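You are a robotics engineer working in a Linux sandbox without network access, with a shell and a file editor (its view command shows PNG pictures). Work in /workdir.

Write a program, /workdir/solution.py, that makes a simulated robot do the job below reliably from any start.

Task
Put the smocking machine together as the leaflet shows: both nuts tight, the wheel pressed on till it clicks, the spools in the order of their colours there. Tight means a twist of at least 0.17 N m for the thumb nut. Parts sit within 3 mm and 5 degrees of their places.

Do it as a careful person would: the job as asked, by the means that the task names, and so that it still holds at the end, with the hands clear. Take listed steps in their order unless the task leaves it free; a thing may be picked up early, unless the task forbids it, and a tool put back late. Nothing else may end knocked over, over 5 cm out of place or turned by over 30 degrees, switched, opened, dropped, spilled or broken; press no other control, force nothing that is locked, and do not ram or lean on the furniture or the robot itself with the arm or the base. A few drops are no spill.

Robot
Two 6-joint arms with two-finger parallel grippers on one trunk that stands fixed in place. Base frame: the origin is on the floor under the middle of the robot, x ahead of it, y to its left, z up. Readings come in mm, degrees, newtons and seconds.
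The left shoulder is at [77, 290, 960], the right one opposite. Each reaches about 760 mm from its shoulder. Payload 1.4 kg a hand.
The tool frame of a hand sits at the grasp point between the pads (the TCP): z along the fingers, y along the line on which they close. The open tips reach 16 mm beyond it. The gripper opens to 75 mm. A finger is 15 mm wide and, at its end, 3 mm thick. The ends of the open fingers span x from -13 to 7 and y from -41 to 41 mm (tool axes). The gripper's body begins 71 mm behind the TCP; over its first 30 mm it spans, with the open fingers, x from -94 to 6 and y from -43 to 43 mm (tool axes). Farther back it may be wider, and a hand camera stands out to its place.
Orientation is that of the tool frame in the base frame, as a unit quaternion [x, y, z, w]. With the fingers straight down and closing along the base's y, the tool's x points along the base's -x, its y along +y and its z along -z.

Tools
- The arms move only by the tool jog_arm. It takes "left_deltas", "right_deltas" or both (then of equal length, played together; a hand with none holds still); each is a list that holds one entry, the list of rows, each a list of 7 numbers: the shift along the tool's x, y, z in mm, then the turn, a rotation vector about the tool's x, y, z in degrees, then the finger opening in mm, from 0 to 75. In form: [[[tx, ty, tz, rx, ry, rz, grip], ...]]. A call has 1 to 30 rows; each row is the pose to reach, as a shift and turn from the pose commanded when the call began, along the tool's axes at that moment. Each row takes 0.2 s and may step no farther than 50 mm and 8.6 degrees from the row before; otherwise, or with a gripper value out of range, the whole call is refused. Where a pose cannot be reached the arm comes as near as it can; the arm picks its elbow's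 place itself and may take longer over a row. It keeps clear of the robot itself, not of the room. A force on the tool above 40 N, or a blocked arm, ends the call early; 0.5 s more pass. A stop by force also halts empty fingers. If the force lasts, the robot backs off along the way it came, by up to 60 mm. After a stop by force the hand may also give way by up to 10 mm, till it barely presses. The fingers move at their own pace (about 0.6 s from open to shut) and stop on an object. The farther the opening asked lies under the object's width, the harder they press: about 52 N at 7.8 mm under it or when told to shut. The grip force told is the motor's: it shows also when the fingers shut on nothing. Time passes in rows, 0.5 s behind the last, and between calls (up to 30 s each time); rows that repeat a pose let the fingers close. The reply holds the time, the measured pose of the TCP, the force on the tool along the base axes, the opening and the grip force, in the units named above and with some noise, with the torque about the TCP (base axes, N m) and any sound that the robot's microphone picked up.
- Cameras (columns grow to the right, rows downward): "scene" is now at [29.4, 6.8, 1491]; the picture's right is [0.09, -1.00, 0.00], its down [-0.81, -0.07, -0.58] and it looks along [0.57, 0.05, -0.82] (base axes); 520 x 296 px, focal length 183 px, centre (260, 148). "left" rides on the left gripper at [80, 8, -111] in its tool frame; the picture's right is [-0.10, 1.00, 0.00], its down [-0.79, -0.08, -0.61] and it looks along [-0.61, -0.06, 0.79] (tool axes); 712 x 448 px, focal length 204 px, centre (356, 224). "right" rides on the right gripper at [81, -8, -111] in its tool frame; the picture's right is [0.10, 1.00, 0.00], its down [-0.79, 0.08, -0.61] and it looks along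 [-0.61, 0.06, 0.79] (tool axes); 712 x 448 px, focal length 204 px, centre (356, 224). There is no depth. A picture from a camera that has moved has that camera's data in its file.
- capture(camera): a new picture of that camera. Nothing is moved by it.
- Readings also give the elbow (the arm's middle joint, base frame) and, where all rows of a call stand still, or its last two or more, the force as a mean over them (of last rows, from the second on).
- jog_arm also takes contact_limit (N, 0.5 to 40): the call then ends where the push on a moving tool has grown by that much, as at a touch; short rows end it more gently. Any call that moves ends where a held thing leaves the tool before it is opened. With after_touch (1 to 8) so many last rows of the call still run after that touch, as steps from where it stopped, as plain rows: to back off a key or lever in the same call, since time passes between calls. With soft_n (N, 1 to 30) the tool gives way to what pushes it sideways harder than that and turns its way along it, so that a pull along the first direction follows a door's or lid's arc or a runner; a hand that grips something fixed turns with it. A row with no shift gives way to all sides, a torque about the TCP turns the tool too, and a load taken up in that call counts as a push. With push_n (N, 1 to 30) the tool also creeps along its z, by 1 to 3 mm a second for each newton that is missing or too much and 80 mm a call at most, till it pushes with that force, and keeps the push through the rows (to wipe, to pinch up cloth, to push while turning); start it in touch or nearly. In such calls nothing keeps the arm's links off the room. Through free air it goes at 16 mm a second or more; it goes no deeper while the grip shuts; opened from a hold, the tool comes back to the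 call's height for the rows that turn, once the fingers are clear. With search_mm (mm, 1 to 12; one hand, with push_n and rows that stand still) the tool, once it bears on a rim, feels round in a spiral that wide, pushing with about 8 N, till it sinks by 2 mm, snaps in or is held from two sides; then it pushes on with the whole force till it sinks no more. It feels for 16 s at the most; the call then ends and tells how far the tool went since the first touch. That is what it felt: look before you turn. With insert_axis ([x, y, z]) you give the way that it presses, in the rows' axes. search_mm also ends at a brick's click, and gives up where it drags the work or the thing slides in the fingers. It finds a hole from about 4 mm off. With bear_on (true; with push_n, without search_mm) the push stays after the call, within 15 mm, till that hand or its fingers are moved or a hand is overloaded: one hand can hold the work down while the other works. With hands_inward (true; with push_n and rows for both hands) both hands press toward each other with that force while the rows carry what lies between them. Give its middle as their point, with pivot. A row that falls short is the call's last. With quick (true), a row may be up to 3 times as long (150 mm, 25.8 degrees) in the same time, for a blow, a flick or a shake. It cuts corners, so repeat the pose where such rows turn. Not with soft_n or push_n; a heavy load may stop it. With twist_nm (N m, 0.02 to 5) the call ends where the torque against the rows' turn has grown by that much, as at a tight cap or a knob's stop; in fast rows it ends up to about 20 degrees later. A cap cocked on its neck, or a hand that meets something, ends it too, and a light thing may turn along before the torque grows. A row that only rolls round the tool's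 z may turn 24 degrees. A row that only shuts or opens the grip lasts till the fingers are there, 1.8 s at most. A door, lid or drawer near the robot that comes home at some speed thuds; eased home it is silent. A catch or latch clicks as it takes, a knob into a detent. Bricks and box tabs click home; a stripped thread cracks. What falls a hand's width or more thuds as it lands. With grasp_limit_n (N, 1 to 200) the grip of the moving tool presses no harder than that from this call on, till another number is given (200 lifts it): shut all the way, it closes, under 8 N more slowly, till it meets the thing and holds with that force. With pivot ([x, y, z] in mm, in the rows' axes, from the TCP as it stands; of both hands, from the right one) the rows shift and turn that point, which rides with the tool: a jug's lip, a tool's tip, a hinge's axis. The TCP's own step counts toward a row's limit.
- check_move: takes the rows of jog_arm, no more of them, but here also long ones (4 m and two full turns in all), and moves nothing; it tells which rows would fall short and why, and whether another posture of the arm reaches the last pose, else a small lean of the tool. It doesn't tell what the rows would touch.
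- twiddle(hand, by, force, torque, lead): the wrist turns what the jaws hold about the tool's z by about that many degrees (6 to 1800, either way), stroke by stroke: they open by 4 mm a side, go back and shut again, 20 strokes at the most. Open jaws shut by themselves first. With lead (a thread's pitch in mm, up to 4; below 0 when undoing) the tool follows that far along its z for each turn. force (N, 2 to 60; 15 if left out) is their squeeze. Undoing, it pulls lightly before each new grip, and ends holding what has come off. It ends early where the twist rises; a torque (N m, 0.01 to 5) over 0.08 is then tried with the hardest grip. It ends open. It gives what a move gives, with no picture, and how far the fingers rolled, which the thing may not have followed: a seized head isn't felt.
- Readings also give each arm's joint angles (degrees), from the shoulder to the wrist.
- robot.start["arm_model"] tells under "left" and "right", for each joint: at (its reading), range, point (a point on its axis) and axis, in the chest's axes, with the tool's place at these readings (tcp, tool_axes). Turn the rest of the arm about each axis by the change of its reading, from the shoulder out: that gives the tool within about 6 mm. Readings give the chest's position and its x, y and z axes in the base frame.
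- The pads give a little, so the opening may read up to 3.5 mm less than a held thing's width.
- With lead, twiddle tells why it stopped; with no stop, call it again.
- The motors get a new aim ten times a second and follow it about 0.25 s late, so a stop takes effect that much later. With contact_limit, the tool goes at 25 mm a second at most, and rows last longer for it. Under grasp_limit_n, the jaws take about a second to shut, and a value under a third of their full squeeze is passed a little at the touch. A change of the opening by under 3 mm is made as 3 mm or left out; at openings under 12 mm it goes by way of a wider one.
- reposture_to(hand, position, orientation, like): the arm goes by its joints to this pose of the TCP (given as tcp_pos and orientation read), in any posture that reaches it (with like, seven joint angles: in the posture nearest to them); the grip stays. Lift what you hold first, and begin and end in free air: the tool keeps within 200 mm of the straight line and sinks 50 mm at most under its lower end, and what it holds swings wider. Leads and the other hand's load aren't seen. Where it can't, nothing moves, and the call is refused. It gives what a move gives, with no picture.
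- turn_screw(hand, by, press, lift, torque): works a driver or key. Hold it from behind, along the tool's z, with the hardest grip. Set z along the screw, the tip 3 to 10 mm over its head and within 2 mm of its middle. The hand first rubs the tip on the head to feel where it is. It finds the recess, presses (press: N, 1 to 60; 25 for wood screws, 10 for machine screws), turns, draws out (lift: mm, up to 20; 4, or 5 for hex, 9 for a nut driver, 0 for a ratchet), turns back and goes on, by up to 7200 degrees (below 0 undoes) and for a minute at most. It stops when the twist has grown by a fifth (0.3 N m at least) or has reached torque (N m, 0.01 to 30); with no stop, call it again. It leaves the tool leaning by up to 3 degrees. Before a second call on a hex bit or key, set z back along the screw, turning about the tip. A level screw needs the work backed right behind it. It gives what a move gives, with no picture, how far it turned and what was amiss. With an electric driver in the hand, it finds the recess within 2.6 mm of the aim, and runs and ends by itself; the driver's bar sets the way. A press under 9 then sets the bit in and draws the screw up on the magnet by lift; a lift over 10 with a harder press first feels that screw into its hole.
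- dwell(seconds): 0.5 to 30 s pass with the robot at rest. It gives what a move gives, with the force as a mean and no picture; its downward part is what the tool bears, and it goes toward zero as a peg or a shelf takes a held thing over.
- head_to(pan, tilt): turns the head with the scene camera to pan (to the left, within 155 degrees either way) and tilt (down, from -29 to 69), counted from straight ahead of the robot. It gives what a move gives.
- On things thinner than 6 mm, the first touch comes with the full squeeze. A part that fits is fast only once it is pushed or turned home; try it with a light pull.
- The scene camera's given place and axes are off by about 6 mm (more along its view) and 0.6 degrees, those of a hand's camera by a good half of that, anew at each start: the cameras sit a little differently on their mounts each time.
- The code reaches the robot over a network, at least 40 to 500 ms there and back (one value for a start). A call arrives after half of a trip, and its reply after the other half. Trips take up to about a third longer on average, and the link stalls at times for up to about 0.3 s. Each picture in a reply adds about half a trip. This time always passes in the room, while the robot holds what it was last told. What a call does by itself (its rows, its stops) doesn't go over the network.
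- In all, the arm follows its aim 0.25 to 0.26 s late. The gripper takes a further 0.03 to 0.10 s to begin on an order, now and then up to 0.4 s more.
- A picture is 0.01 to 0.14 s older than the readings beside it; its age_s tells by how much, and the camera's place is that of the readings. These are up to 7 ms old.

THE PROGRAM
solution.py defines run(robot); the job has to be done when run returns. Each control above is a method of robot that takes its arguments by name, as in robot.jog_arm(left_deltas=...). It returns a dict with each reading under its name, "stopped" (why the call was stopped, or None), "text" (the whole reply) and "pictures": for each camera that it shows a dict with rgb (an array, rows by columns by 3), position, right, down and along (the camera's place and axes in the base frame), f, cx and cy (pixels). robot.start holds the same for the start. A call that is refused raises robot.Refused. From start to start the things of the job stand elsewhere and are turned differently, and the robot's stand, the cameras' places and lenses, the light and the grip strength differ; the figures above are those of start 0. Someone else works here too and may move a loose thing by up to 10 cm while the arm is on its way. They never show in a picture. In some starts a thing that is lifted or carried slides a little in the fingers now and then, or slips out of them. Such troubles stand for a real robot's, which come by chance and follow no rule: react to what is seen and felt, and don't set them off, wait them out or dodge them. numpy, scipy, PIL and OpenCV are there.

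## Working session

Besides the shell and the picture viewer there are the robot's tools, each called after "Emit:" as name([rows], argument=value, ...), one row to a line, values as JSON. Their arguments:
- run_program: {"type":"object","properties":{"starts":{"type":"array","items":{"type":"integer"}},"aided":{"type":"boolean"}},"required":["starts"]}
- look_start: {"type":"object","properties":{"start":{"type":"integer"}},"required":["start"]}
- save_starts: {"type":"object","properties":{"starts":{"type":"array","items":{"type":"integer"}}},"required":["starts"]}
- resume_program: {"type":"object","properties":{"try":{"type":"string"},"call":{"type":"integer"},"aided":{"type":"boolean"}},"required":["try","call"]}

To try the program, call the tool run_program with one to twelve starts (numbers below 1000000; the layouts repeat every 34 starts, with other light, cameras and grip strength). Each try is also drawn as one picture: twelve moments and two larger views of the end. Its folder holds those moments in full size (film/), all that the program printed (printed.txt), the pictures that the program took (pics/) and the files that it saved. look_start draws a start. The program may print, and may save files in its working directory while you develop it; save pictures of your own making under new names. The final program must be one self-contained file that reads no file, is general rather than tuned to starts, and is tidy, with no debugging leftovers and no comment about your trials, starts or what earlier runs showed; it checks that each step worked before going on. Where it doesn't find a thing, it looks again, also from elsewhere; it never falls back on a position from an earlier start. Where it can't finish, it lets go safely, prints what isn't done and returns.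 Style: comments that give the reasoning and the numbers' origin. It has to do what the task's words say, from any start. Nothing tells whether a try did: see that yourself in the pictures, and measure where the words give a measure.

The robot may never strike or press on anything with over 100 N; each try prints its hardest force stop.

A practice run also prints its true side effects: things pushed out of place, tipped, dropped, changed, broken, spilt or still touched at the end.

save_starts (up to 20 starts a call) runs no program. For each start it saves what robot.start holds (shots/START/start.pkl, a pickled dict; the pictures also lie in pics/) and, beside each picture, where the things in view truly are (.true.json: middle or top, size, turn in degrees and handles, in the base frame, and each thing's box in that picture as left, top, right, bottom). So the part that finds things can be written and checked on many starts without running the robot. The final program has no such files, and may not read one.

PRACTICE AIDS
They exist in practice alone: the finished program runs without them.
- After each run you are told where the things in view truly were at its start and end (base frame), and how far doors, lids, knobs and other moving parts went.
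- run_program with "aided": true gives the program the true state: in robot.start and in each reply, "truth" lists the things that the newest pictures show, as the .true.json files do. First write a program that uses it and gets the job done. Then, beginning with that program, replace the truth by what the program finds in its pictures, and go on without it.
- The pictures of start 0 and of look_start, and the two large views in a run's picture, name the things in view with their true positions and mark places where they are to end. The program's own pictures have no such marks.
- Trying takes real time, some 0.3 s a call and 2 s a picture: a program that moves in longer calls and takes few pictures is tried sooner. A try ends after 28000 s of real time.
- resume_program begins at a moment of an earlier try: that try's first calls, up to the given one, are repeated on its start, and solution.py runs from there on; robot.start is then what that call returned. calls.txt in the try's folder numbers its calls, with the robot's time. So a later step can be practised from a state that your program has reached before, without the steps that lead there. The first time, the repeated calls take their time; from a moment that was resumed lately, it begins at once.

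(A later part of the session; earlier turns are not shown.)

```bash
cd /workdir && cat src/g_arm.py src/h_board.py
```

```text
from f_hand import *
# ----------------------------------------------------------------------------
# An arm that learns its own errors from its camera and allows for its joints' softness and friction
# ----------------------------------------------------------------------------

# Measured on the arm, joint by joint. A link trails its motor's reading by the backlash (degrees, with a scatter) and by
# a share FLEX of the motor's own lag. In all, friction holds it some degrees behind its command, and a load bends it
# away at so many N m for each degree.
BACKLASH = np.array([0.07, 0.0, 0.0, 0.02, 0.07, 0.04])
BACKLASH_SCATTER = np.array([0.07, 0.04, 0.05, 0.1, 0.1, 0.1])
FLEX = np.array([0.28, 0.28, 0.2, 0.04, 0.04, 0.04])
FRICTION = np.array([0.14, 0.36, 0.24, 0.52, 0.5, 0.54])
STIFFNESS = np.array([5.0, 5.0, 5.4, 0.68, 0.18, 0.175])
# How far off the readings may be before any picture: the joints' zeros (degrees), the shoulder's place against the
# board and the fingers' against the wrist (mm and degrees each). They cover the "some millimetres and 2 to 6 degrees"
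# of the robot's description and the error of the scene camera that finds the board.
DOUBT = np.r_[0.5, 1.2, 0.8, 3.5, 1.5, 3.5, 18, 14, 7, 0.5, 1.2, 1.0, 1, 1, 1.5, 0.3, 0.3, 0.3, BACKLASH_SCATTER]
# What is allowed for when a picture does not fit: the board may have been pushed, or the posture is a new one.
JOLT = np.r_[np.full(6, 0.4), 5, 5, 2, 0, 0, 0.5, np.zeros(12)]
ZEROS, STAND, FINGERS, SLACK = (slice(k, k + 6) for k in range(0, 24, 6))


class Trouble(Exception):
    """A step did not go as it should; the caller looks again and tries anew."""


class Arm:
    def __init__(self, robot, name):
        self.robot, self.name, self.side = robot, name, 1 if name == "left" else -1
        self.site, self.world = np.eye(4), None
        self.error, self.covariance = np.zeros(24), np.diag(DOUBT ** 2)
        self.read(robot.start)
        self.q, self.play = self.motors.copy(), np.zeros(6)  # the links' angles, and the backlash that is taken up
        self.aim, self.opening = self.q.copy(), FULL_OPENING  # what is commanded
        self.mount = inv(forward(self.side, self.q)) @ View(robot.start["pictures"][name]).told
        self.thing = self.grasp = None  # what is held, and its pose in the tool frame
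        self.load = 0.0  # N of its weight that the arm bears
        self.droop = np.zeros(6)  # by how much the command must lead each joint, friction and load apart

    def read(self, reply):
        """Joint readings come in tenths of a degree, which is 0.8 mm at the tool; the tool's reading sharpens them."""
        q = np.delete(np.array(reply[self.name + "_joint angles"], float), 2)
        told = pose(reply[self.name + "_tcp_pos"], Rotation.from_quat(reply[self.name + "_orientation"]).as_matrix())
        J, W = jacobian(self.side, q), belief(0.1, 0.07)
        self.motors = q + np.linalg.solve(J.T @ W @ J + np.eye(6) / 0.04 ** 2, J.T @ W @ gap(told, forward(self.side, q)))
        self.width = reply[self.name + "_gripper_width"]
        self.force = np.array(reply.get(self.name + "_mean force", reply[self.name + "_force"]), float)
        self.moment = np.array(reply[self.name + "_moment"], float)

    # Where the hand truly is

    def frames(self, error):
        at = pose(shoulder(self.side))
        return nudge(self.site @ at, error[STAND]) @ inv(at), nudge(np.eye(4), error[FINGERS])

    def tool(self, q=None, error=None):
        """The tool's true pose in the board's frame at the joint angles q."""
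        q, error = self.q if q is None else q, self.error if error is None else error
        stand, fingers = self.frames(error)
        return stand @ forward(self.side, q + error[ZEROS] + error[SLACK]) @ fingers

    def joints(self, T):
        """The joint angles at which the tool truly is at T (one pose or many)."""
        stand, fingers = self.frames(self.error)
        q = backward(self.side, inv(stand) @ T @ inv(fingers))
        return q - self.error[ZEROS] - self.error[SLACK]

    def camera_slopes(self, error):
        camera = self.tool(error=error) @ self.mount
        return camera, np.array([gap(self.tool(error=error + 0.01 * e) @ self.mount, camera) / 0.01 for e in np.eye(24)]).T

    def picture(self):
        view = View(self.robot.capture(camera=self.name)["pictures"][self.name])
        view.riders = [(hand_screen(self.width), inv(self.mount))]
        return view

    def look(self):
        """Takes a picture, locates its camera by the board, and learns from that (an iterated Kalman filter)."""
        view = self.picture()
        prior, J = self.camera_slopes(self.error)
        unmodelled = belief(0.15, 0.04)
        others = [t.body for t in self.world.things if not t.landmark and not t.held]
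        if self.thing:
            others.append((self.thing.kind.shape, self.tool() @ self.grasp))
        tries = []
        for covariance in (self.covariance, self.covariance + np.diag(JOLT ** 2)):
            information = np.linalg.inv(J @ covariance @ J.T + np.linalg.inv(unmodelled))
            tries.append((locate_camera(view, self.world.landmarks(), prior, information, others), information, covariance))
            if tries[0][0].share > 0.72:
                break
        fit, information, covariance = tries[-1] if tries[-1][0].share > 1.1 * tries[0][0].share else tries[0]
        view.located = fit.share > 0.5 and fit.found > 200
        if view.located:
            H = fit.information - information
            H -= H @ np.linalg.solve(H + unmodelled, H)
            error, known = self.error, np.linalg.inv(covariance)
            for _ in range(2):
                camera, J = self.camera_slopes(error)
                error = error + np.linalg.solve(known + J.T @ H @ J, J.T @ H @ gap(fit.T, camera) + known @ (self.error - error))
            self.error, self.covariance = error, np.linalg.inv(known + J.T @ H @ J)
        view.T = fit.T if view.located else prior
        trace("look", self.name, "%.2f %d" % (fit.share, fit.found), gap(fit.T, prior))  # DEV
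        return view

    def find_mount(self):
        """The camera may sit several millimetres off its given place, most along its view. The fingers' outlines at
        three openings tell where it is."""
        sights = []
        for opening in (FULL_OPENING, 50.0, 25.0):
            self.set_fingers(opening)
            view = self.picture()
            view.riders = []
            sights.append((view, [(finger_outlines(self.width), np.eye(4))]))
        information = belief((2.5, 2.5, 6), 0.35, self.mount)
        starts = [self.mount @ pose(shift) for shift in itertools.product((-3, 3), (0,), (-9, 0, 9))]
        fit = max((fit_camera(sights, T, self.mount, information, spreads=(6, 4, 2.5, 1.5, 1, 0.8)) for T in starts), key=lambda f: f.found)
        trace("mount", self.name, "%.2f" % fit.share, gap(fit.T, self.mount))  # DEV
        if fit.share < 0.6:
            raise Trouble("the %s camera does not show its fingers clearly" % self.name)
        self.mount = fit.T

    # Moving

    def slopes(self, q, at=0 * Z):
        """The Jacobian in the board's axes for the point `at` of the tool frame."""
        return np.kron(np.eye(2), self.site[:3, :3]) @ jacobian(self.side, q, forward(self.side, q)[:3, :3] @ at)

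    def give(self, q, force, torque=0 * Z, at=0 * Z):
        """How far the command must lie beyond the joints q for the tool to exert this force (N) and torque (N m)."""
        return self.slopes(q, at).T @ np.r_[np.degrees(force) / 1000, torque] / STIFFNESS

    def neutral(self, q):
        """The command under which the joints would rest at q if they had no friction."""
        return q + self.droop + self.give(q, Z * self.load)

    def rows(self, aims, opening):
        back = inv(forward(self.side, self.aim))
        steps = [back @ forward(self.side, aim) for aim in aims]
        return {self.name + "_deltas": [[np.r_[T[:3, 3], rotvec(T), opening].tolist() for T in steps]]}

    def moved(self, reply, aim):
        """Takes note of a call that commanded `aim` last. Returns why it fell short, if it did."""
        before = self.motors
        self.read(reply)
        why = reply["stopped"] or next((str(v) for k, v in reply.items() if k.startswith(self.name + " hand out of reach")), None)
        self.aim = np.array(self.motors if why else aim)  # after a stop the robot commands the pose that it has got to
        self.play = np.clip(self.play + self.motors - before, -BACKLASH, BACKLASH)
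        self.q = self.motors - self.play - FLEX * (self.aim - self.droop - self.motors)
        # What the pictures told of the backlash's scatter fades as the joints move.
        kept = np.r_[np.ones(18), 0.9 * np.exp(-np.abs(self.motors - before) / 0.5)]
        self.error = self.error * kept
        self.covariance = self.covariance * np.outer(kept, kept) + np.diag((1 - kept ** 2) * DOUBT ** 2)
        return why

    def send(self, aims, opening=None, **options):
        """One call that commands these joint angles row by row. Returns the reply; a stop or shortfall is Trouble."""
        self.opening = self.opening if opening is None else float(opening)
        reply = self.robot.jog_arm(**self.rows(aims, self.opening), **options)
        why = self.moved(reply, aims[-1])
        if why:
            raise Trouble("the %s arm stopped: %s" % (self.name, why))
        return reply

    def commands(self, path):
        """Commands that make the joints follow the path: each leads its joint by its friction. Also returns how
        far each joint goes on its last way."""
        held, aims, run = self.q.copy(), [], np.zeros(6)
        for q in path:
            moving = (np.abs(q - held) > 0.15 * FRICTION) | ((q - held) * run > 0)
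            step = np.where(moving, q - held, 0)
            run = np.where(step * run < 0, step, run + step)
            held = held + step
            aims.append(self.neutral(held) + FRICTION * np.sign(run))
        return aims, run

    def follow(self, path, pace=40.0, opening=None):
        """Goes along a path of joint angles, easing in and out, at `pace` mm a row at most. Returns how far each
        joint went on its last way."""
        path = np.vstack([self.q, path])
        poses = [forward(self.side, q) for q in path]
        steps = np.array([gap(b, a) for a, b in zip(poses, poses[1:])])
        length = np.maximum(np.linalg.norm(steps[:, :3], axis=1), np.linalg.norm(steps[:, 3:], axis=1) * 40 / 6) / pace
        length = np.r_[0, np.cumsum(length + 1e-6)]
        ends = np.linspace(0, length[-1], int(length[-1] / 17) + 2)
        for start, end in zip(ends, ends[1:]):
            count = int(1.5 * (end - start)) + 3
            t = np.arange(1, count + 1) / count
            along = start + (end - start) * t * t * (3 - 2 * t)
            aims, run = self.commands(np.array([np.interp(along, length, joint) for joint in path.T]).T)
            self.send(aims + aims[-1:], opening)
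        return run

    def line(self, T):
        """Joint angles along the straight way from here to the pose T."""
        start = self.tool()
        step = gap(T, start)
        count = int(max(norm(step[:3]) / 4, norm(step[3:]) / 2)) + 1
        path = self.joints(np.array([nudge(start, step * k / count) for k in range(1, count + 1)]))
        if spare(path).min() < min(0, spare(self.q)) - 3:
            raise Trouble("the %s arm does not reach there" % self.name)
        return path

    def slide(self, T, pace=8.0, opening=None):
        self.follow(self.line(T), pace, opening)

    def nearly(self, T, at, slack=0.4):
        """Joint angles that bring the tool's point `at` exactly where the pose T has it. The wrist's joints stick
        and then jump by some 0.4 degrees, so they stay as they are if they are that near; the others make up for it."""
        q = self.joints(T)
        q[3:] = np.where(np.abs(q - self.q) < slack, self.q, q)[3:]
        for _ in range(2):
            q[:3] += np.linalg.solve(self.slopes(q, at)[:3, :3], apply(T, at) - apply(self.tool(q), at))
        return q

    def steer(self, T, at=TIP_MIDDLE):
        self.follow([self.nearly(T, at)], 4.0)

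    def set_fingers(self, opening, **options):
        self.send([self.aim] * 3, opening, **options)

    # Travelling

    def raised(self, q, height):
        """Joint angles on the way straight up from q, as far as the joints allow."""
        poses = np.array([shifted(self.tool(q), Z * h) for h in np.linspace(0, height, int(height / 8) + 2)])
        path = self.joints(poses)
        path[:, 1] -= 0.5 * np.maximum(JOINT_RANGE[2, 0] - path[:, 2], 0)  # a bent elbow lowers the hand
        path = path.clip(*JOINT_RANGE.T)
        path[0] = q
        return path

    def room(self, relief, path, opening, wider):
        """The least spare height of the hand, and of what it holds, along a path."""
        poses = np.array([self.tool(q) for q in path])
        room = HAND_CLOUD.clearance(relief, poses, opening, wider=wider).min()
        if self.thing:
            room = min(room, relief.clearance(apply(poses @ self.grasp, self.thing.kind.cloud), wider).min())
        return room

    def travel(self, goal, opening=None):
        """Goes up, across and down to the joint angles `goal`, no higher than it takes to pass well over all
        things: a part that slips out then does not fall far."""
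        relief, widest = self.world.relief(), max(self.opening, opening or 0) if not self.thing else self.width
        low, high = (self.tool(q)[2, 3] for q in (self.q, goal))
        for level in min(low, high) + np.arange(0, 300, 12):
            up, down = self.raised(self.q, max(level - low, 0)), self.raised(goal, max(level - high, 0))[::-1]
            across = np.linspace(up[-1], down[0], int(np.abs(down[0] - up[-1]).max() / 1.2) + 2)
            if self.room(relief, across, widest, 12) > 10:
                break
        else:
            raise Trouble("the %s arm finds no free way" % self.name)
        run = self.follow(np.vstack([up, across, down]), 24.0 if self.thing else 40.0, opening)
        # A joint that has run on in free air trails its command by its friction; the rest is scatter, and droop.
        more = self.aim - self.neutral(self.q) - FRICTION * np.sign(run)
        self.droop += np.where(np.abs(run) > 2 * FRICTION + 0.5, 0.15 * more.clip(-1, 1), 0)
        trace("travel", more, np.sign(run), self.force)  # DEV
from g_arm import *
# ----------------------------------------------------------------------------
# Finding the board
# ----------------------------------------------------------------------------


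def find_board(view):
    """The board's pose in the robot's base frame from a scene picture, or None. Its green base is the greenest
    patch of that size at table height in front of the robot; the board's edges then give the exact place."""
    x, y = np.meshgrid(np.arange(200, 850, 4.0), np.arange(-600, 600, 4.0), indexing="ij")
    uv = view.project(np.stack([x, y, np.full_like(x, BASE)], -1))[0]
    green = np.clip(-sample(view.tone, uv)[..., 1], 0, 0.3) * view.inside(uv)
    inner, outer = cv2.blur(green, (50, 35)), cv2.blur(green, (70, 55))
    best = np.unravel_index((1.5 * inner - outer).argmax(), x.shape)
    guess, board = pose((x[best], y[best], 0)), board_shape()
    information = belief((25, 25, 0.1), (0.01, 0.01, 10))
    fits = [fit_thing([view], board, guess @ pose(R=rot(Z, yaw)), guess, information, spreads=(3, 2, 1.4, 1)) for yaw in (0, -7, 7, -14, 14)]
    fit = max(fits, key=lambda f: f.found)
    trace("board", fit.T[:3, 3], rotvec(fit.T), "%.2f" % fit.share)  # DEV
    return fit.T if fit.share > 0.3 else None
```

```bash
cd /workdir && cat src/i_plan.py src/j_carry.py src/k_seat.py
```

```text
from h_board import *
# ----------------------------------------------------------------------------
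# Choosing the arm and the grasp, and the stops on the way where one grasp does not serve both ends
# ----------------------------------------------------------------------------

# From the wrist's pitch joint to the fingertips. A push along this line does not bend the soft wrist.
STIFF_LINE = unit([44, 0, 256])
HOVER = 12.0  # mm over a part from which it is looked at
PICK_ROOM, RELEASE_ROOM = 8.0, 5.0  # mm by which the fingers open past a part's width, at the least


class Station:
    """A pose in which a part is taken or left, and what each way of holding it there costs (inf: can't be done).
    way: the line along which it comes and goes; care: how much a stiff push along that line matters."""

    def __init__(self, kind, T, way=Z * 30, room=PICK_ROOM, care=1.0, allowed=None):
        self.kind, self.T, self.way, self.room, self.care, self.allowed = kind, T, way, room, care, allowed
        self.tools = (T @ kind.alike)[:, None] @ kind.grasps  # by likeness of the part and by grasp
        self.costs, self.checked = None, False

    def rate(self, arms, relief):
        self.costs = np.full((len(arms), *self.tools.shape[:2]), np.inf)
        likely = (self.tools[..., 2, 2] < -0.35) & (np.abs(self.tools[..., 2, 1]) < 0.55)
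        if self.allowed:
            likely &= self.allowed(self.tools)
        like, grasp = np.nonzero(likely)
        tools = self.tools[like, grasp]
        clear = self.clearance(relief, tools, grasp, rough=True) >= 0
        like, grasp, tools = like[clear], grasp[clear], tools[clear]
        off_line = np.degrees(np.arccos(np.clip(-(tools[:, :3, :3] @ STIFF_LINE) @ unit(self.way), -1, 1)))
        cost = self.kind.costs[grasp] / 2 + self.care * (off_line / 40) ** 2 + 12 * tools[:, 2, 1] ** 2
        over = tools.copy()
        over[:, 2, 3] += self.rise(tools) + HOVER
        for costs, arm in zip(self.costs, arms):
            q = arm.joints(np.array([tools, shifted(tools, self.way), over]))
            left = spare(q).min(0)
            # The straighter the elbow, the more the hand scatters toward and away from the shoulder.
            strain = (np.maximum(22 - left, 0) / 12) ** 2 + self.care * (np.maximum(70 - q[0, :, 2], 0) / 40) ** 2
            costs[like, grasp] = np.where(left > 2, cost + strain, np.inf)
        return self

    def rise(self, tools):
        """How far the fingertips have to rise to be level with the part's top."""
        return apply(self.T, self.kind.corners)[:, 2].max() - apply(tools, [TIP_MIDDLE])[..., 0, 2]

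    def clearance(self, relief, tools, grasp, **options):
        """The fingers sweep from the part's width out to the opening that lets it in."""
        clearance = np.zeros(len(tools))
        for width in np.unique(self.kind.widths[grasp]):
            for some in np.array_split(np.flatnonzero(self.kind.widths[grasp] == width), len(tools) // 200 + 1):
                clearance[some] = np.min([HAND_CLOUD.clearance(relief, tools[some], width + more, **options)
                                          for more in (0, self.room)], axis=0)
        return clearance

    def check(self, relief):
        """Strikes out what the rough check let through, and marks down what passes narrowly."""
        like, grasp = np.nonzero(np.isfinite(self.costs).any(0))
        tools = self.tools[like, grasp]
        roomy = self.clearance(relief, tools, grasp, wider=3) >= 0
        like, grasp, tools = like[~roomy], grasp[~roomy], tools[~roomy]
        self.costs[:, like, grasp] += np.where(self.clearance(relief, tools, grasp) >= 0, 0.7, np.inf)
        self.checked = True
        return self


class Move:
    """One carry: the arm, the grasp's number, and the part's pose (of its likenesses) at both ends."""

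    def __init__(self, arms, start, end):
        total = start.costs.min(1) + end.costs.min(1)
        k, self.grasp = np.unravel_index(total.argmin(), total.shape)
        self.arm, self.cost, self.end = arms[k], total.min(), end
        self.taken, self.left = (s.T @ s.kind.alike[s.costs[k, :, self.grasp].argmin()] for s in (start, end))


def free_spots(thing, relief, arms):
    """Level places on the mat with room all round the part: the best for each arm, and the best for both."""
    x, y = np.meshgrid(np.arange(-170, 110, 10.0), np.arange(-380, 381, 10.0))
    spots = np.c_[x.ravel(), y.ravel(), np.full(x.size, MAT)]
    radius = int(np.linalg.norm(np.ptp(thing.kind.corners, axis=0)) / 2)
    inside = ((spots[:, :2] > BOARD[0] + radius + 12) & (spots[:, :2] < BOARD[1] - radius - 12)).all(1)
    crowding = sum(relief.height(spots, radius + room) > MAT + 1 for room in (8, 16, 25, 40, 60))
    spots, crowding = spots[inside & (crowding < 5)], crowding[inside & (crowding < 5)]
    # An arm has the widest choice of postures some 380 mm from its shoulder.
    reach = [np.abs(np.linalg.norm((spots - apply(arm.site, shoulder(arm.side)))[:, :2], axis=1) - 380) for arm in arms]
    return [spots[k] for k in {(r + 30 * crowding).argmin() for r in reach + [np.max(reach, axis=0)] if len(r)}]


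def stops(thing, relief, arms):
    """Stations at which the part may be put down on the way. It may be let go leaning a little, and drops flat."""
    kind = thing.kind
    for spot, rest in itertools.product(free_spots(thing, relief, arms), kind.rests):
        turns = 1 if kind.round and abs(rest[2, 2]) > 0.9 else 12 if len(kind.flips) > 1 else 24
        for k in range(turns):
            yield Station(kind, kind.resting(rot(Z, 15 * k) @ rest, *spot), care=1.5).rate(arms, relief)


def next_move(thing, goal, arms, relief):
    """The first carry of the cheapest series, of three at most, that brings the part to the goal station."""
    start = Station(thing.kind, thing.T).rate(arms, relief).check(relief)
    goal.rate(arms, relief).check(relief)
    direct, extra = Move(arms, start, goal), 9.0  # what one more carry costs
    if direct.cost < extra + 3:
        return direct
    between = list(stops(thing, relief, arms))
    while between:
        first, last = (s.costs.min(1).ravel() for s in (start, goal))
        costs = np.array([s.costs.min(1).ravel() for s in between])
        to, onward = (costs + first).min(1) + extra, (costs + last).min(1)
        second = (costs + onward[:, None]).min(0) + extra
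        totals = np.array([to + onward, to + (costs + second).min(1)])
        hops, k = np.unravel_index(totals.argmin(), totals.shape)
        if totals.min() >= direct.cost:
            break
        series = [k, (costs + costs[k] + onward[:, None]).min(1).argmin()][:hops + 1]
        if all(between[n].checked for n in series):
            move = Move(arms, start, between[k])
            move.cost = totals.min()
            return move
        for n in series:
            if not between[n].checked:
                between[n].check(relief)
    if not np.isfinite(direct.cost):
        raise Trouble("no grasp brings the %s to its place" % thing.kind.name)
    return direct
from i_plan import *
# ----------------------------------------------------------------------------
# Taking and holding a part
# ----------------------------------------------------------------------------


def sight(arm, thing, doubt=3.0):
    """Looks at a part that lies still, and corrects its place. False if it is not about where it was thought."""
    view = arm.look()
    if not view.located:
        return False
    others = [arm.world.board] + arm.world.standing(but=thing)
    information = belief((doubt, doubt, 0.15), (0.4, 0.4, 2 * doubt))
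    spreads = (5, 3.5, 2.5, 1.5, 1, 0.8) if doubt > 1.5 else (2, 1.4, 1, 0.8)
    fit = fit_thing([view], thing.kind.shape, thing.T, thing.T, information, others, spreads)
    trace("sight", thing.kind.name, "%.2f %d" % (fit.share, fit.found), gap(fit.T, thing.T))  # DEV
    arm.robot.show(view, [(thing.kind.shape, fit.T)], others)  # DEV
    if fit.share < 0.45:
        return False
    thing.T = fit.T
    return True


def between_pads(grasp, planned):
    """The pose in the tool frame that shut pads give to a part at `grasp`: they centre it and turn it flat to
    them. `planned` is the tool's pose in the part's frame, which tells the faces that they meet."""
    middle = apply(grasp @ planned, TIP_MIDDLE)
    grasp = turned(grasp, middle, swing(grasp[:3, :3] @ planned[:3, 1], Y))
    return shifted(grasp, -Y * middle[1])


def pads(tool):
    """What the pads tell of the pose of a part between them, as an information matrix."""
    return belief((1e3, 0.1, 1e3), (0.15, 1e3, 0.15), tool)


def take(arm, thing, move):
    """Goes to the part, looks at it from just above, grips it, and notes how it lies in the hand."""
    kind, relief = thing.kind, arm.world.relief(but=thing)
    planned, width = kind.grasps[move.grasp], kind.widths[move.grasp]
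    thing.T = move.taken
    tool = thing.T @ planned
    opening = next((width + room for room in (20, 16, 12) if width + room <= FULL_OPENING
                    and HAND_CLOUD.clearance(relief, tool, width + room + 3) >= 0), width + PICK_ROOM)
    back = unit(Z - tool[:3, 1] * tool[2, 1])  # upward, square to the line on which the fingers close
    above = apply(thing.T, kind.corners)[:, 2].max() - apply(tool, TIP_MIDDLE)[2]
    arm.travel(arm.joints(shifted(tool, back * (above + HOVER))).clip(*JOINT_RANGE.T), opening)
    if not sight(arm, thing) or norm(thing.T[:3, 3] - move.taken[:3, 3]) > 5:
        raise Trouble("the %s is not where it was" % kind.name)
    arm.slide(shifted(thing.T @ planned, back * (above + 4)))
    if not sight(arm, thing, 1.0):
        raise Trouble("the %s is not where it was" % kind.name)
    tool = thing.T @ planned
    arm.slide(shifted(tool, back * 2.5), 5.0)
    for _ in range(3):
        arm.steer(tool)
        miss = gap(arm.tool(), tool)
        trace("  at part", miss)  # DEV
        if norm(miss[:3]) < 1.0:
            break
    arm.set_fingers(0.0)
    trace("  width", arm.width, width, arm.force)  # DEV
    if not -4.5 < arm.width - width < 1.5:
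        arm.set_fingers(opening)
        arm.slide(shifted(arm.tool(), back * (above + 10)))
        raise Trouble("the fingers did not get hold of the %s" % kind.name)
    arm.thing, thing.held = thing, True
    arm.grasp = between_pads(inv(arm.tool()) @ thing.T, planned)
    # The part still stands on its support, which fixes its distance from the camera better than its size does.
    view = arm.look()
    tool = view.T @ inv(arm.mount)
    prior = tool @ between_pads(inv(tool) @ thing.T, planned)
    fit = fit_thing([view], kind.shape, prior, prior, belief((1.5, 1.5, 0.2), 1.0) + pads(tool), [arm.world.board] + arm.world.standing(), (2, 1.4, 1, 0.8))
    trace("  held", "%.2f %d" % (fit.share, fit.found), gap(fit.T, prior), gap(fit.T, thing.T))  # DEV
    arm.robot.show(view, [(kind.shape, fit.T)], [arm.world.board])  # DEV
    arm.grasp = inv(tool) @ fit.T
    arm.load = kind.weight


def lift(arm):
    """Draws the held part straight up until it is clear of what it stood in."""
    cloud = apply(arm.tool() @ arm.grasp, arm.thing.kind.cloud)
    arm.slide(shifted(arm.tool(), Z * (6 - min(arm.world.relief().clearance(cloud, 3), 0))), 4.0)


def check_hold(arm):
    """Looks at the board and at the held part, which may have slid in the fingers."""
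    view = arm.look()
    tool = view.T @ inv(arm.mount)
    prior = tool @ arm.grasp
    others = [arm.world.board] + arm.world.standing()
    fit = fit_thing([view], arm.thing.kind.shape, prior, prior, belief(0.6, 1.5) + pads(tool), others, (3, 2, 1.4, 1, 0.8))
    trace("  hold", "%.2f %d" % (fit.share, fit.found), gap(inv(tool) @ fit.T, arm.grasp), arm.width, arm.force)  # DEV
    arm.robot.show(view, [(arm.thing.kind.shape, fit.T)] + arm.world.landmarks(), [], fit.T)  # DEV
    arm.grasp = inv(tool) @ fit.T
    return view


def release(arm):
    """Takes the strain off the held part, lets go of it and draws the fingers up past it."""
    thing, tool, relief = arm.thing, arm.tool(), arm.world.relief()
    opening = next((arm.width + room for room in (16, 12, 9) if arm.width + room <= FULL_OPENING
                    and HAND_CLOUD.clearance(relief, tool, arm.width + room + 2) >= 0), arm.width + RELEASE_ROOM + 1)
    arm.load = 0.0
    arm.send([arm.neutral(arm.q)] * 2)
    thing.T, thing.held, arm.thing = arm.tool() @ arm.grasp, False, None
    arm.set_fingers(opening)
    above = apply(thing.T, thing.kind.corners)[:, 2].max() - apply(tool, TIP_MIDDLE)[2]
    arm.slide(shifted(tool, unit(Z - tool[:3, 1] * tool[2, 1]) * (above + 10)), 5.0)


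def push(arm, T, foot, force, radius=0.0, turn=0.0, way=-Z):
    """Brings the held part to the pose T and bears on along `way` with `force`, while the hand circles by `radius`
    and turns to and fro by `turn`, so that the part's point `foot` finds its way. Returns the step from T to where
    the part has got."""
    tool = T @ inv(arm.grasp)
    at = apply(arm.grasp, foot)
    goal = arm.nearly(tool, at)
    count = 2 + int(norm(gap(tool, arm.tool())[:3]) / 4)
    aims = arm.commands(np.linspace(arm.q, goal, count + 1)[1:])[0]
    press = arm.give(goal, way * force, at=at)
    aims.append(aims[-1] + press / 2)
    slopes, centre = arm.slopes(goal, at), arm.neutral(goal) + press
    if radius:
        for k in range(1, 14):
            circling = radius * rot(way, 60 * k) @ np.roll(way, 1)
            step = min(k / 4, 1, (14 - k) / 4) * np.r_[circling, way * turn * np.sin(k * np.pi / 2)]
            aims.append(centre + np.linalg.solve(slopes, step))
    arm.send(aims + [centre] * 2)
    now = arm.tool() @ arm.grasp
    return np.r_[apply(now, foot) - apply(T, foot), gap(now, T)[3:]]
push_down = push  # DEV
from j_carry import *
# ----------------------------------------------------------------------------
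# Fitting a part into its place from above
# ----------------------------------------------------------------------------


class Place:
    """Where a part belongs. rims: the heights over that pose at which it has to find its way into or onto
    something; foot: the point of it that does so first; stir: the radius (mm) in which it feels for the way."""

    def __init__(self, kind, T, rims, foot, stir):
        self.kind, self.T, self.rims, self.foot, self.stir = kind, T, rims, np.array(foot, float), stir


def seat(arm, T, place, short=0.0):
    foot = apply(inv(T), place.foot)

    def over(height, offset=0 * Z):
        return shifted(T, Z * height + offset) @ inv(arm.grasp)

    arm.travel(arm.joints(over(place.rims[0] + 12)))
    check_hold(arm)
    for rim in place.rims:
        for offset in np.array([0 * X, 0 * X, X, -X, Y, -Y, 2 * X, -2 * X]) * 1.2:
            arm.slide(over(rim + 3, offset), 4.0)
            check_hold(arm)
            for _ in range(3):
                arm.steer(over(rim + 2.5, offset), apply(arm.grasp, foot))
                miss = apply(arm.tool() @ arm.grasp, foot) - place.foot - offset
                trace("  over", miss, gap(arm.tool() @ arm.grasp, T)[3:])  # DEV
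                if norm(miss[:2]) < 0.7:
                    break
            got = push_down(arm, shifted(T, Z * (rim - 2) + offset), foot, 3.0, place.stir, place.stir / 4)
            trace("  rim", rim, offset, got, arm.force)  # DEV
            if got[2] < 0.3:
                break
        else:
            raise Trouble("the %s does not go in" % place.kind.name)
    for stir in (0, place.stir, place.stir):
        got = push_down(arm, shifted(T, Z * short), foot, 3.0, stir)
        trace("  seat", got, arm.force)  # DEV
        if got[2] < 1.2:
            break
```

```bash
cd /workdir && cat dev/harness.py dev/boot.py dev/truthlib.py dev/util.py dev/job1.py dev/t31.py; cat v.py tab.py
```

```text
import sys,pickle,time,traceback,os
import numpy as np
class Rec:
    """wraps robot: counts calls, records them"""
    def __init__(s,robot,n0=0):
        s._r=robot; s.start=robot.start; s.Refused=robot.Refused; s.n=n0; s.log=[]; s.truth=robot.start.get('truth'); s.notes=[]; s.last=dict(robot.start)
    def __getattr__(s,name):
        if name.startswith('_'): raise AttributeError(name)
        f=getattr(s._r,name)
        def call(**k):
            s.n+=1
            try: r=f(**k)
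            except s.Refused as e:
                s.log.append((s.n,name,k,{'refused':str(e)})); raise
            q=dict(r)
            if q.get('pictures'): q['pictures']={c:{a:b for a,b in p.items() if a!='rgb'} for c,p in q['pictures'].items()}
            s.log.append((s.n,name,k,q)); s.last.update(r)
            if r.get('truth'): s.truth=r['truth']
            return r
        return call
    def __getstate__(s): return {'n':s.n}
    def __setstate__(s,d): s.__dict__.update(d)
    def save(s):
        pickle.dump((s.log,s.notes),open('log.pkl','wb'))
    def show(s,view,things,others=(),T=None,r=56):
        from util import overlay,label
        import cv2
        T=things[0][1] if T is None else T
        c=things[0][0].corners(); c=T[:3,:3]@((c.min(0)+c.max(0))/2)+T[:3,3]
        im=label(overlay(view,things,3,others=others,around=(c,r)),s.n)
        cv2.imwrite('dbg_%03d_%d.png'%(s.n,len([f for f in os.listdir('.') if f.startswith('dbg_%03d'%s.n)])),im)
from truthlib import *
from j_carry import *
from harness import Rec
def P(p,az,t): return pose(p,rot(Z,az)@rot(Y,-t)@DOWN)
def park(a): a.travel(backward(a.side,P((330,400*a.side,950),0,0)))
def boot(r,s):
    arms=[Arm(r,h) for h in ('left','right')]
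    for a in arms: a.follow(np.linspace(a.q,backward(a.side,P((330,400*a.side,950),0,0)),10))
    v=View(r.capture(camera='scene')['pictures']['scene'])
    B=find_board(v); w=World(inv(B)); tr=truth(s); w.things=things_of(tr,board_of(tr))
    for a in arms: a.site,a.world=w.site,w
    for a in arms:
        s=a.side
        a.travel(a.joints(P((-110,170*s,880),-25*s,5)))
        a.find_mount(); a.set_fingers(75.)
        a.look()
        for T in (P((-60,100*s,860),-20*s,30),P((-50,130*s,850),-60*s,15),P((-50,200*s,870),30*s,10)):
            q=a.joints(T)
            if spare(q)>0: a.travel(q); a.look()
        park(a)
    return arms,w
def checkpoint(r,name,state):
    pickle.dump((r.n,state),open('ck_%s.pkl'%name,'wb')); print('CHECKPOINT',name,r.n)
def restore(robot,run,name):
    import glob
    n,state=pickle.load(open(glob.glob('/workdir/runs/%03d_*/ck_%s.pkl'%(run,name))[0],'rb'))
    r=Rec(robot,n)
    for a in state[0]: a.robot=r
    for t in state[1].things: t.kind={k.name:k for k in KINDS.values()}[t.kind.name]
    state[1].board=(board_shape(),np.eye(4))
    return r,state
import sys; sys.path[:0]=['/workdir/src','/workdir/dev']
import json,pickle
from i_plan import *
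np.set_printoptions(precision=2,suppress=True,linewidth=190)
KINDS={'slotted cheek':CHEEK,'bearing block':BLOCK,'top strap':STRAP,'drive roller':DRIVE_ROLLER,'top roller':TOP_ROLLER,'gathering spool':SPOOL,'thumb nut':NUT,'hand wheel':WHEEL}
def truth(s):
    T={}
    for c in ('scene','left','right'):
        for t in json.load(open(f'/workdir/shots/{s%34}/pics/000_{c}.true.json'))['things']: T[(t['name'],tuple(t['centre']))]=t
    return list(T.values())
def board_of(tr):
    c=[t for t in tr if t['name']=='top roller'][0]['centre']; return pose((c[0]-70,c[1]+250,0))
def thing_of(t,B):
    k=KINDS[t['name']]; p=apply(inv(B),t['centre']); yaw=t['yaw']+90; tilt=t['tilt']
    if k is CHEEK: return Thing(k,pose((p[0],p[1],751)))
    if k is DRIVE_ROLLER: return Thing(k,pose((p[0],-250,766.8),LYING))
    if k is TOP_ROLLER: return Thing(k,pose((p[0],p[1],766.8),LYING))
    if k is WHEEL: return Thing(k,pose((-123.7,-320,773.3),LYING))
    R=rot(Z,yaw)@rot(X,tilt)
    return Thing(k,pose(p,R))
def things_of(tr,B): return [thing_of(t,B) for t in tr if t['name'] in KINDS]
import sys,json,glob,pickle,os
sys.path.insert(0,'/workdir/src'); sys.path.insert(0,'/workdir')
from e_view import *
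np.set_printoptions(precision=2,suppress=True,linewidth=170)
def loadpic(f):
    d=json.load(open(f[:-4]+'.json')); d['rgb']=cv2.imread(f)[...,::-1].copy(); return d
def load(f): return View(loadpic(f))
def overlay(v,things,sc=3,crop=None,others=(),around=None,color=(0,255,255)):
    im=cv2.resize(v.rgb[...,::-1],None,fx=sc,fy=sc,interpolation=cv2.INTER_CUBIC)
    if things:
        p,t,w=v.edges(things,others); uv=(v.project(p)[0]+0.5)*sc-0.5
        for a in np.round(uv).astype(int): im[a[1],a[0]]=color
    if around is not None:
        c=v.project(np.array(around[0],float))[0]; r=around[1]
        x0=int(np.clip(c[0]-r,0,v.size[0]-2*r));y0=int(np.clip(c[1]-r,0,v.size[1]-2*r)); crop=(x0,y0,x0+2*r,y0+2*r)
    if crop: im=im[int(crop[1]*sc):int(crop[3]*sc),int(crop[0]*sc):int(crop[2]*sc)]
    return np.ascontiguousarray(im[::-1,::-1] if v.size[0]==712 else im)
def sheet(ims,cols,out='/tmp/a.png'):
    H=max(i.shape[0] for i in ims);W=max(i.shape[1] for i in ims)
    R=-(-len(ims)//cols); M=np.zeros((R*H,cols*W,3),np.uint8)
    for k,i in enumerate(ims): M[k//cols*H:k//cols*H+i.shape[0],k%cols*W:k%cols*W+i.shape[1]]=i
    cv2.imwrite(out,M)
def label(im,t):
    im=np.ascontiguousarray(im); cv2.putText(im,str(t),(3,14),0,.5,(0,0,0),3); cv2.putText(im,str(t),(3,14),0,.5,(0,255,255),1); return im
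def ortho(v,o,e1,e2,r1,r2,sc=5,grid=10):
    """picture on the plane o+a*e1+b*e2; a to the right, b up"""
    a=np.arange(r1[0],r1[1],1/sc); b=np.arange(r2[1],r2[0],-1/sc)
    P=np.array(o,float)+a[None,:,None]*np.array(e1)+b[:,None,None]*np.array(e2)
    uv=v.project(P)[0].astype('f4')
    im=cv2.remap(v.rgb[...,::-1].copy(),uv[...,0],uv[...,1],cv2.INTER_CUBIC)
    if grid:
        for g in np.arange(np.ceil(r1[0]/grid)*grid,r1[1],grid):
            i=int(round((g-r1[0])*sc)); im[::4,min(i,im.shape[1]-1)]=(255,255,0); cv2.putText(im,'%d'%g,(i+1,im.shape[0]-3),0,.35,(0,255,255))
        for g in np.arange(np.ceil(r2[0]/grid)*grid,r2[1],grid):
            i=int(round((r2[1]-g)*sc)); im[min(i,im.shape[0]-1),::4]=(255,255,0); cv2.putText(im,'%d'%g,(1,i-2),0,.35,(0,255,255))
    return im
def rough_rider(v,h,w=75):
    s=1 if h=='left' else -1
    CAM=pose((80.5,8*s,-110),Rotation.from_matrix(np.array([[-.0975*s,.995,0],[-.787,-.077*s,-.612],[-.609,-.06*s,.791]]).T).as_matrix())
    g=Shape()
    for k in (1,-1):
        g.solids.append(Solid([(x,k*(w/2+y),z) for x,y,z in [(9,-1,18),(-14,-1,18),(9,5,18),(-14,5,18),(10,-1,-75),(-90,-1,-75),(10,28,-60),(-90,28,-75),(10,28,-80)]]))
    g.box((-94,-48,-200),(0,48,-68),False)
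    v.riders=[(g,inv(CAM))]
    return CAM
def coarse_cam(v,things,turn=7,step=1.0,blur=3,others=(),top=4,shift=8):
    p,t,w=v.edges(things,others)
    k=max(1,len(p)//400); p,t,w=p[::k],t[::k],w[::k]
    g=np.arange(-turn,turn+.01,step); W=np.array(list(itertools.product(g,g,g)))
    W=W[np.linalg.norm(W,axis=1)<=turn]
    Rs=Rotation.from_rotvec(W,degrees=True).as_matrix()
    c=v.T[:3,3]
    sc=np.concatenate([v.match((p-c)@R+c,t@R,w,blur) for R in np.array_split(Rs,max(1,len(Rs)//200))])
    out=[];T0=v.T.copy()
    for i in np.argsort(-sc):
        if all(norm(W[i]-W[j])>2.5*step for j in out): out.append(i)
        if len(out)==top: break
    fits=[fit_camera(v,things,nudge(T0,np.r_[0,0,0,W[i]]),T0,belief(shift,5),others,spreads=(6,4,2.5,1.5,1,.8)) for i in out]
    f=max(fits,key=lambda f:f.found); v.T=f.T
    return f
from boot import *
from k_seat import *
D=CHEEK_FOOT+34
PL=[Place(CHEEK,pose((25,y,CHEEK_FOOT)),(12,),(25,y,CHEEK_FOOT),3) for y in (-85,85)]
PL+=[Place(DRIVE_ROLLER,pose((25,0,D),LYING),(35,),(25,0,D),0)]
PL+=[Place(BLOCK,pose((25,y,D+13)),(27,),(25,y,D+6),3) for y in (-85,85)]
PL+=[Place(TOP_ROLLER,pose((25,0,D+26),LYING),(9,),(25,0,D+26),0)]
PL+=[Place(STRAP,pose((25,y,D+37.3)),(17.5,7.7),(41.5,y,D+33),3) for y in (-85,85)]
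def home(a):
    q=backward(a.side,P((330,400*a.side,950),0,0))
    if np.abs(a.q-q).max()>8: a.travel(q)
def do(r,arms,w,pl,f=None):
    for k in range(3):
        try: return (f or do1)(r,arms,w,pl)
        except Trouble as e:
            print('TROUBLE',e)
            for a in arms:
                if a.thing:
                    if a.width>3: raise
                    a.thing.held=False; a.thing=None; a.load=0
                home(a)
            rep=r.capture(camera='scene'); B=board_of(truth(r.s))
            for t in w.things:
                if not t.fitted:
                    c=[thing_of(u,B) for u in rep['truth'] if KINDS.get(u['name']) is t.kind]
                    c=min(c,key=lambda u:norm(u.T[:3,3]-t.T[:3,3]))
                    if norm(c.T[:3,3]-t.T[:3,3])>2: print('moved',t.kind.name,t.T[:3,3],c.T[:3,3]); t.T=c.T
def do1(r,arms,w,pl):
    th=min([t for t in w.things if t.kind is pl.kind and not t.fitted],key=lambda t:norm(t.T[:3,3]-pl.T[:3,3]))
    while True:
        goal=Station(pl.kind,pl.T,Z*(pl.rims[0]+12),RELEASE_ROOM,4.0)
        m=next_move(th,goal,arms,w.relief(th)); a=m.arm
        print('=====',pl.kind.name,pl.T[:3,3],a.name,m.cost,'call',r.n)
        for b in arms:
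            if b is not a: home(b)
        take(a,th,m); lift(a); check_hold(a)
        if m.end is goal: break
        a.travel(a.joints(shifted(m.left,Z*8)@inv(a.grasp))); check_hold(a)
        print(push_down(a,m.left,0*Z,2)); release(a); sight(a,th)
    seat(a,m.left,pl); release(a)
    view=a.look()
    f=fit_thing([view],th.kind.shape,m.left,m.left,belief((1.5,1.5,1),2),[w.board]+w.standing(th),(3,2,1.4,1,.8))
    r.show(view,[(th.kind.shape,f.T)],[w.board]+w.standing(th))
    print('SEATED %.2f'%f.share,gap(f.T,m.left),'released',gap(th.T,m.left))
    th.T=m.left; th.fitted=True; th.landmark=True
    tr=[t for t in r.truth or [] if KINDS.get(t['name']) is th.kind]
    print([(t['centre'],t['yaw'],t['tilt']) for t in tr])
from truthlib import *
import time
from types import SimpleNamespace as NS
def tiltof(T): return 'az%d t%d s%d'%(heading(-T[:3,0]+T[:3,2]*0),np.degrees(np.arcsin(-T[2,0])),np.degrees(np.arcsin(T[2,1])))
D=CHEEK_FOOT+34
for s in map(int,sys.argv[1:]):
    tr=truth(s); B=board_of(tr); w=World(inv(B)); w.things=things_of(tr,B)
    rb=NS(start=pickle.load(open(f'/workdir/shots/{s}/start.pkl','rb')))
    arms=[Arm(rb,h) for h in ('left','right')]
    for a in arms: a.site,a.world=w.site,w
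    G=[(CHEEK,pose((25,-85,CHEEK_FOOT)),25),(CHEEK,pose((25,85,CHEEK_FOOT)),25),(DRIVE_ROLLER,pose((25,0,D),LYING),55),(BLOCK,pose((25,-85,D+13)),40),(BLOCK,pose((25,85,D+13)),40),
       (TOP_ROLLER,pose((25,0,D+26),LYING),30),(STRAP,pose((25,-85,D+37.3)),25),(STRAP,pose((25,85,D+37.3)),25),(NUT,pose((41.5,-85,D+48.5)),20),(NUT,pose((41.5,85,D+48.5)),20),(WHEEL,pose((25,-106,D),LYING),0)]+[(SPOOL,pose((-47,y,780)),30) for y in PIN_Y]
    print('==',s,B[:2,3])
    for k,T,up in G:
        c=[t for t in w.things if t.kind is k and not t.fitted]
        if not c: continue
        th=min(c,key=lambda t:norm(t.T[:3,3]-T[:3,3])); t0=time.time(); out=''
        for n in range(4):
            try:
                goal=Station(k,T,Z*up if up else -Y*25,RELEASE_ROOM,4.0 if up else 1.0)
                m=next_move(th,goal,arms,w.relief(th))
            except Trouble as e: out+=' FAIL'; break
            g=k.grasps[m.grasp]
            out+=' | %s c%.1f [%s]->[%s] d%.1f'%(m.arm.name[0],m.cost,tiltof(m.taken@g),tiltof(m.left@g),k.costs[m.grasp])
            th.T=m.left
            if m.end is goal: break
            out+=' at %s'%m.left[:3,3].round()
        th.T=T; th.fitted=True
        print('%-8s'%k.name[-6:],out,'%.1fs'%(time.time()-t0))
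import sys,cv2,numpy as np
# v.py out scale file[:x0,y0,x1,y1] ...   (hand pictures are shown upright)
out=sys.argv[1]; sc=float(sys.argv[2]); ims=[]
cols=None
for a in sys.argv[3:]:
    if a.startswith('c='): cols=int(a[2:]); continue
    f,*c=a.split(':')
    im=cv2.imread(f)
    if im.shape[1]==712: im=im[::-1,::-1]
    if c:
        x0,y0,x1,y1=map(int,c[0].split(',')); im=im[y0:y1,x0:x1]
    ims.append(cv2.resize(im,None,fx=sc,fy=sc,interpolation=cv2.INTER_CUBIC))
cols=cols or (1 if len(ims)==1 else 2)
H=max(i.shape[0] for i in ims);W=max(i.shape[1] for i in ims)
R=-(-len(ims)//cols); M=np.zeros((R*H,cols*W,3),np.uint8)
for k,i in enumerate(ims): M[k//cols*H:k//cols*H+i.shape[0],k%cols*W:k%cols*W+i.shape[1]]=i
cv2.imwrite(out,M)
import json,sys,pickle
for s in range(34):
    try:
        T={}
        for c in ('scene','left','right'):
            for t in json.load(open(f'shots/{s}/pics/000_{c}.true.json'))['things']:
                T[(t['name'],tuple(t['centre']))]=t
    except Exception as e: continue
    print('==',s,len(T))
    out={}
    for (n,c),t in T.items():
        out.setdefault(n,[]).append('(%d,%d,%d y%d%s)'%(*c,t['yaw'],' T%d'%t['tilt'] if t['tilt'] and 'roller' not in n and 'wheel' not in n else ''))
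    print('; '.join(n.split()[-1][:5]+' '+''.join(v) for n,v in out.items()))
```

```bash
cd /workdir && cat runs/023_start7/solution.py; echo ------; cat runs/024_start7/solution.py
```

```text
import sys; sys.path[:0]=['/workdir/src','/workdir/dev']
from job1 import *
def run(robot):
    r,(arms,w)=restore(robot,18,'s2'); r.s=7
    try: main(r,arms,w)
    finally: r.save()
def main(r,arms,w):
    do(r,arms,w,PL[6]); do(r,arms,w,None,nut)
def nut(r,arms,w,_):
    T=pose((41.5,-85,835.5))
    th=min([t for t in w.things if t.kind is NUT],key=lambda t:norm(t.T[:3,3]-T[:3,3]))
    goal=Station(NUT,T,Z*20,RELEASE_ROOM,4.0)
    m=next_move(th,goal,arms,w.relief(th)); a=m.arm; print(a.name,m.cost,m.end is goal)
    take(a,th,m); lift(a); check_hold(a)
    over=lambda h: shifted(m.left,Z*h)@inv(a.grasp)
    a.travel(a.joints(over(20))); check_hold(a); a.slide(over(12)); check_hold(a)
    foot=apply(a.grasp,-6.7*Z)
    for k in range(3):
        a.steer(over(11.5),foot); g=gap(a.tool()@a.grasp,m.left); print(g)
        if norm(g[:2])<.6: break
    print('push',push_down(a,shifted(m.left,Z*6.7),-6.7*Z,3,2.5),a.force)
    release(a); th.T=shifted(T,Z*6.6)
    def tool(az,t=15): return pose(th.T[:3,3]+Z*(-1.0),rot(Z,az)@rot(Y,-t)@DOWN)@pose(-TIP_MIDDLE)
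    A0,A1=85,-55
    a.travel(a.joints(shifted(tool(A0),Z*15)),36); a.look(); a.slide(tool(A0))
    t0=time.time()
    for k in range(27):
        F=15 if k<22 else (8,25,35,45,58)[k-22]
        v=a.look(); oth=[w.board]+w.standing(th)
        f=fit_thing([v],NUT.shape,th.T,th.T,belief((1,1,1),1.0),oth,(3,2,1.4,1,.8))
        if k%5==0: r.show(v,[(NUT.shape,f.T)],oth)
        t=max([t for t in r.truth if t['name']=='thumb nut'],key=lambda t:t['centre'][2])
        miss=gap(a.tool(),tool(A0))
        if norm(miss[:3])>1.5: a.steer(tool(A0))
        path=a.joints(np.array([tool(z) for z in np.linspace(A0,A1,50)]))
        s=np.linspace(0,1,27)[1:]; s=s*s*(3-2*s); path=np.array([np.interp(s*49,np.arange(50),j) for j in path.T]).T
        a.load=-2
        aims=a.commands(path)[0]
        rep=a.send([a.aim]+aims+aims[-1:]*2,0.0,grasp_limit_n=F)
        at=apply(inv(a.tool()),th.T[:3,3]); J=a.slopes(a.q,at); dq=np.linalg.solve(J,np.r_[0,0,0,0,0,-1.])
        tq=((a.aim-a.droop-a.q)*STIFFNESS)@dq
        print(k,F,'see %.2f'%f.share,f.T[:3,3]-T[:3,3],t['centre'],t['yaw'],t['tilt'],'miss',miss[:3],'end',gap(a.tool(),tool(A1))[[0,1,2,5]],'tq %.2f'%tq,a.moment[2],a.force,rep['right_grip_force'],a.width,[v for k,v in rep.items() if 'sound' in k])
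        th.T=shifted(th.T,Z*(max(th.T[2,3]-140/360,835.5)-th.T[2,3]))
        a.load=0
        aims=a.commands(path[::-1].tolist()[1:]+[a.joints(tool(A0))])[0]
        a.send([a.aim]+aims+aims[-1:],36.0)
    print(time.time()-t0,rep['clock'])
    a.slide(shifted(a.tool(),Z*20)); a.look()
import time
------
import sys; sys.path[:0]=['/workdir/src','/workdir/dev']
from job1 import *
def run(robot):
    r,(arms,w)=restore(robot,18,'s2'); r.s=7
    try: do(r,arms,w,None,wheel)
    finally: r.save()
def wheel(r,arms,w,_):
    T=pose((25,-106,D),LYING); L=arms[0]
    th=[t for t in w.things if t.kind is WHEEL][0]; roller=[t for t in w.things if t.kind is DRIVE_ROLLER][0]
    goal=Station(WHEEL,T,-Y*25,RELEASE_ROOM,1.0)
    m=next_move(th,goal,arms[1:],w.relief(th)); a=m.arm; print(a.name,m.cost,m.end is goal)
    take(a,th,m); lift(a); check_hold(a)
    over=lambda h: shifted(m.left,-Y*h)@inv(a.grasp)
    def st(tag,rep=None):
        check_hold(a); t={t['name']:t['centre'] for t in r.truth}
        print('ST',tag,gap(a.tool()@a.grasp,m.left),t.get('hand wheel'),t.get('drive roller'),t.get('smocking machine base'),a.force,L.force,rep and [x for x in rep['text'].split('\n') if not x.startswith(('left','right','chest','head','clock'))])
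    a.travel(a.joints(over(26))); st('far'); a.slide(over(18)); st('near')
    foot=-6.9*Z
    for k in range(3):
        a.steer(over(16.5),apply(a.grasp,foot)); g=gap(a.tool()@a.grasp,m.left); print(g)
        if norm(g[[0,2]])<.6: break
    for h in (11,8,4):
        print(push(a,shifted(m.left,-Y*h),foot,3,2.5,0,Y)); st('push%d'%h)
    corner=np.array([TIP_FRONT,0,TIP])
    back=lambda d: pose((25,94+d,D),rot(Z,90)@rot(Y,35)@DOWN)@pose(-corner)
    print('left',L.joints(back(0)))
    L.travel(L.joints(back(20)),0.); L.look(); L.slide(back(10)); L.look(); L.steer(back(7),corner)
    print('left at',gap(L.tool(),back(0)))
    for F in (2,6,10,14,18,22,26,30):
        qs=[L.nearly(back(0),corner),a.nearly(over(0),apply(a.grasp,0*Z))]
        aims=[L.neutral(qs[0])+L.give(qs[0],-Y*F,at=corner),a.neutral(qs[1])+a.give(qs[1],Y*F,at=apply(a.grasp,0*Z))]
        rows={}
        for b,aim in zip(arms,aims): rows.update(b.rows(list(np.linspace(b.aim,aim,6)[1:])+[aim]*2,b.opening))
        rep=r.jog_arm(**rows); why=[b.moved(rep,aim) for b,aim in zip(arms,aims)]
        st(F,rep); print('   left',gap(L.tool(),back(0)),why)
        if 'click' in rep['text'] or any(why): break
    aims=[b.neutral(b.q) for b in arms]; rows={}
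    for b,aim in zip(arms,aims): rows.update(b.rows(list(np.linspace(b.aim,aim,6)[1:])+[aim]*2,b.opening))
    rep=r.jog_arm(**rows); why=[b.moved(rep,aim) for b,aim in zip(arms,aims)]; st('relaxed',rep)
    L.slide(back(15)); release(a); a.look()
```

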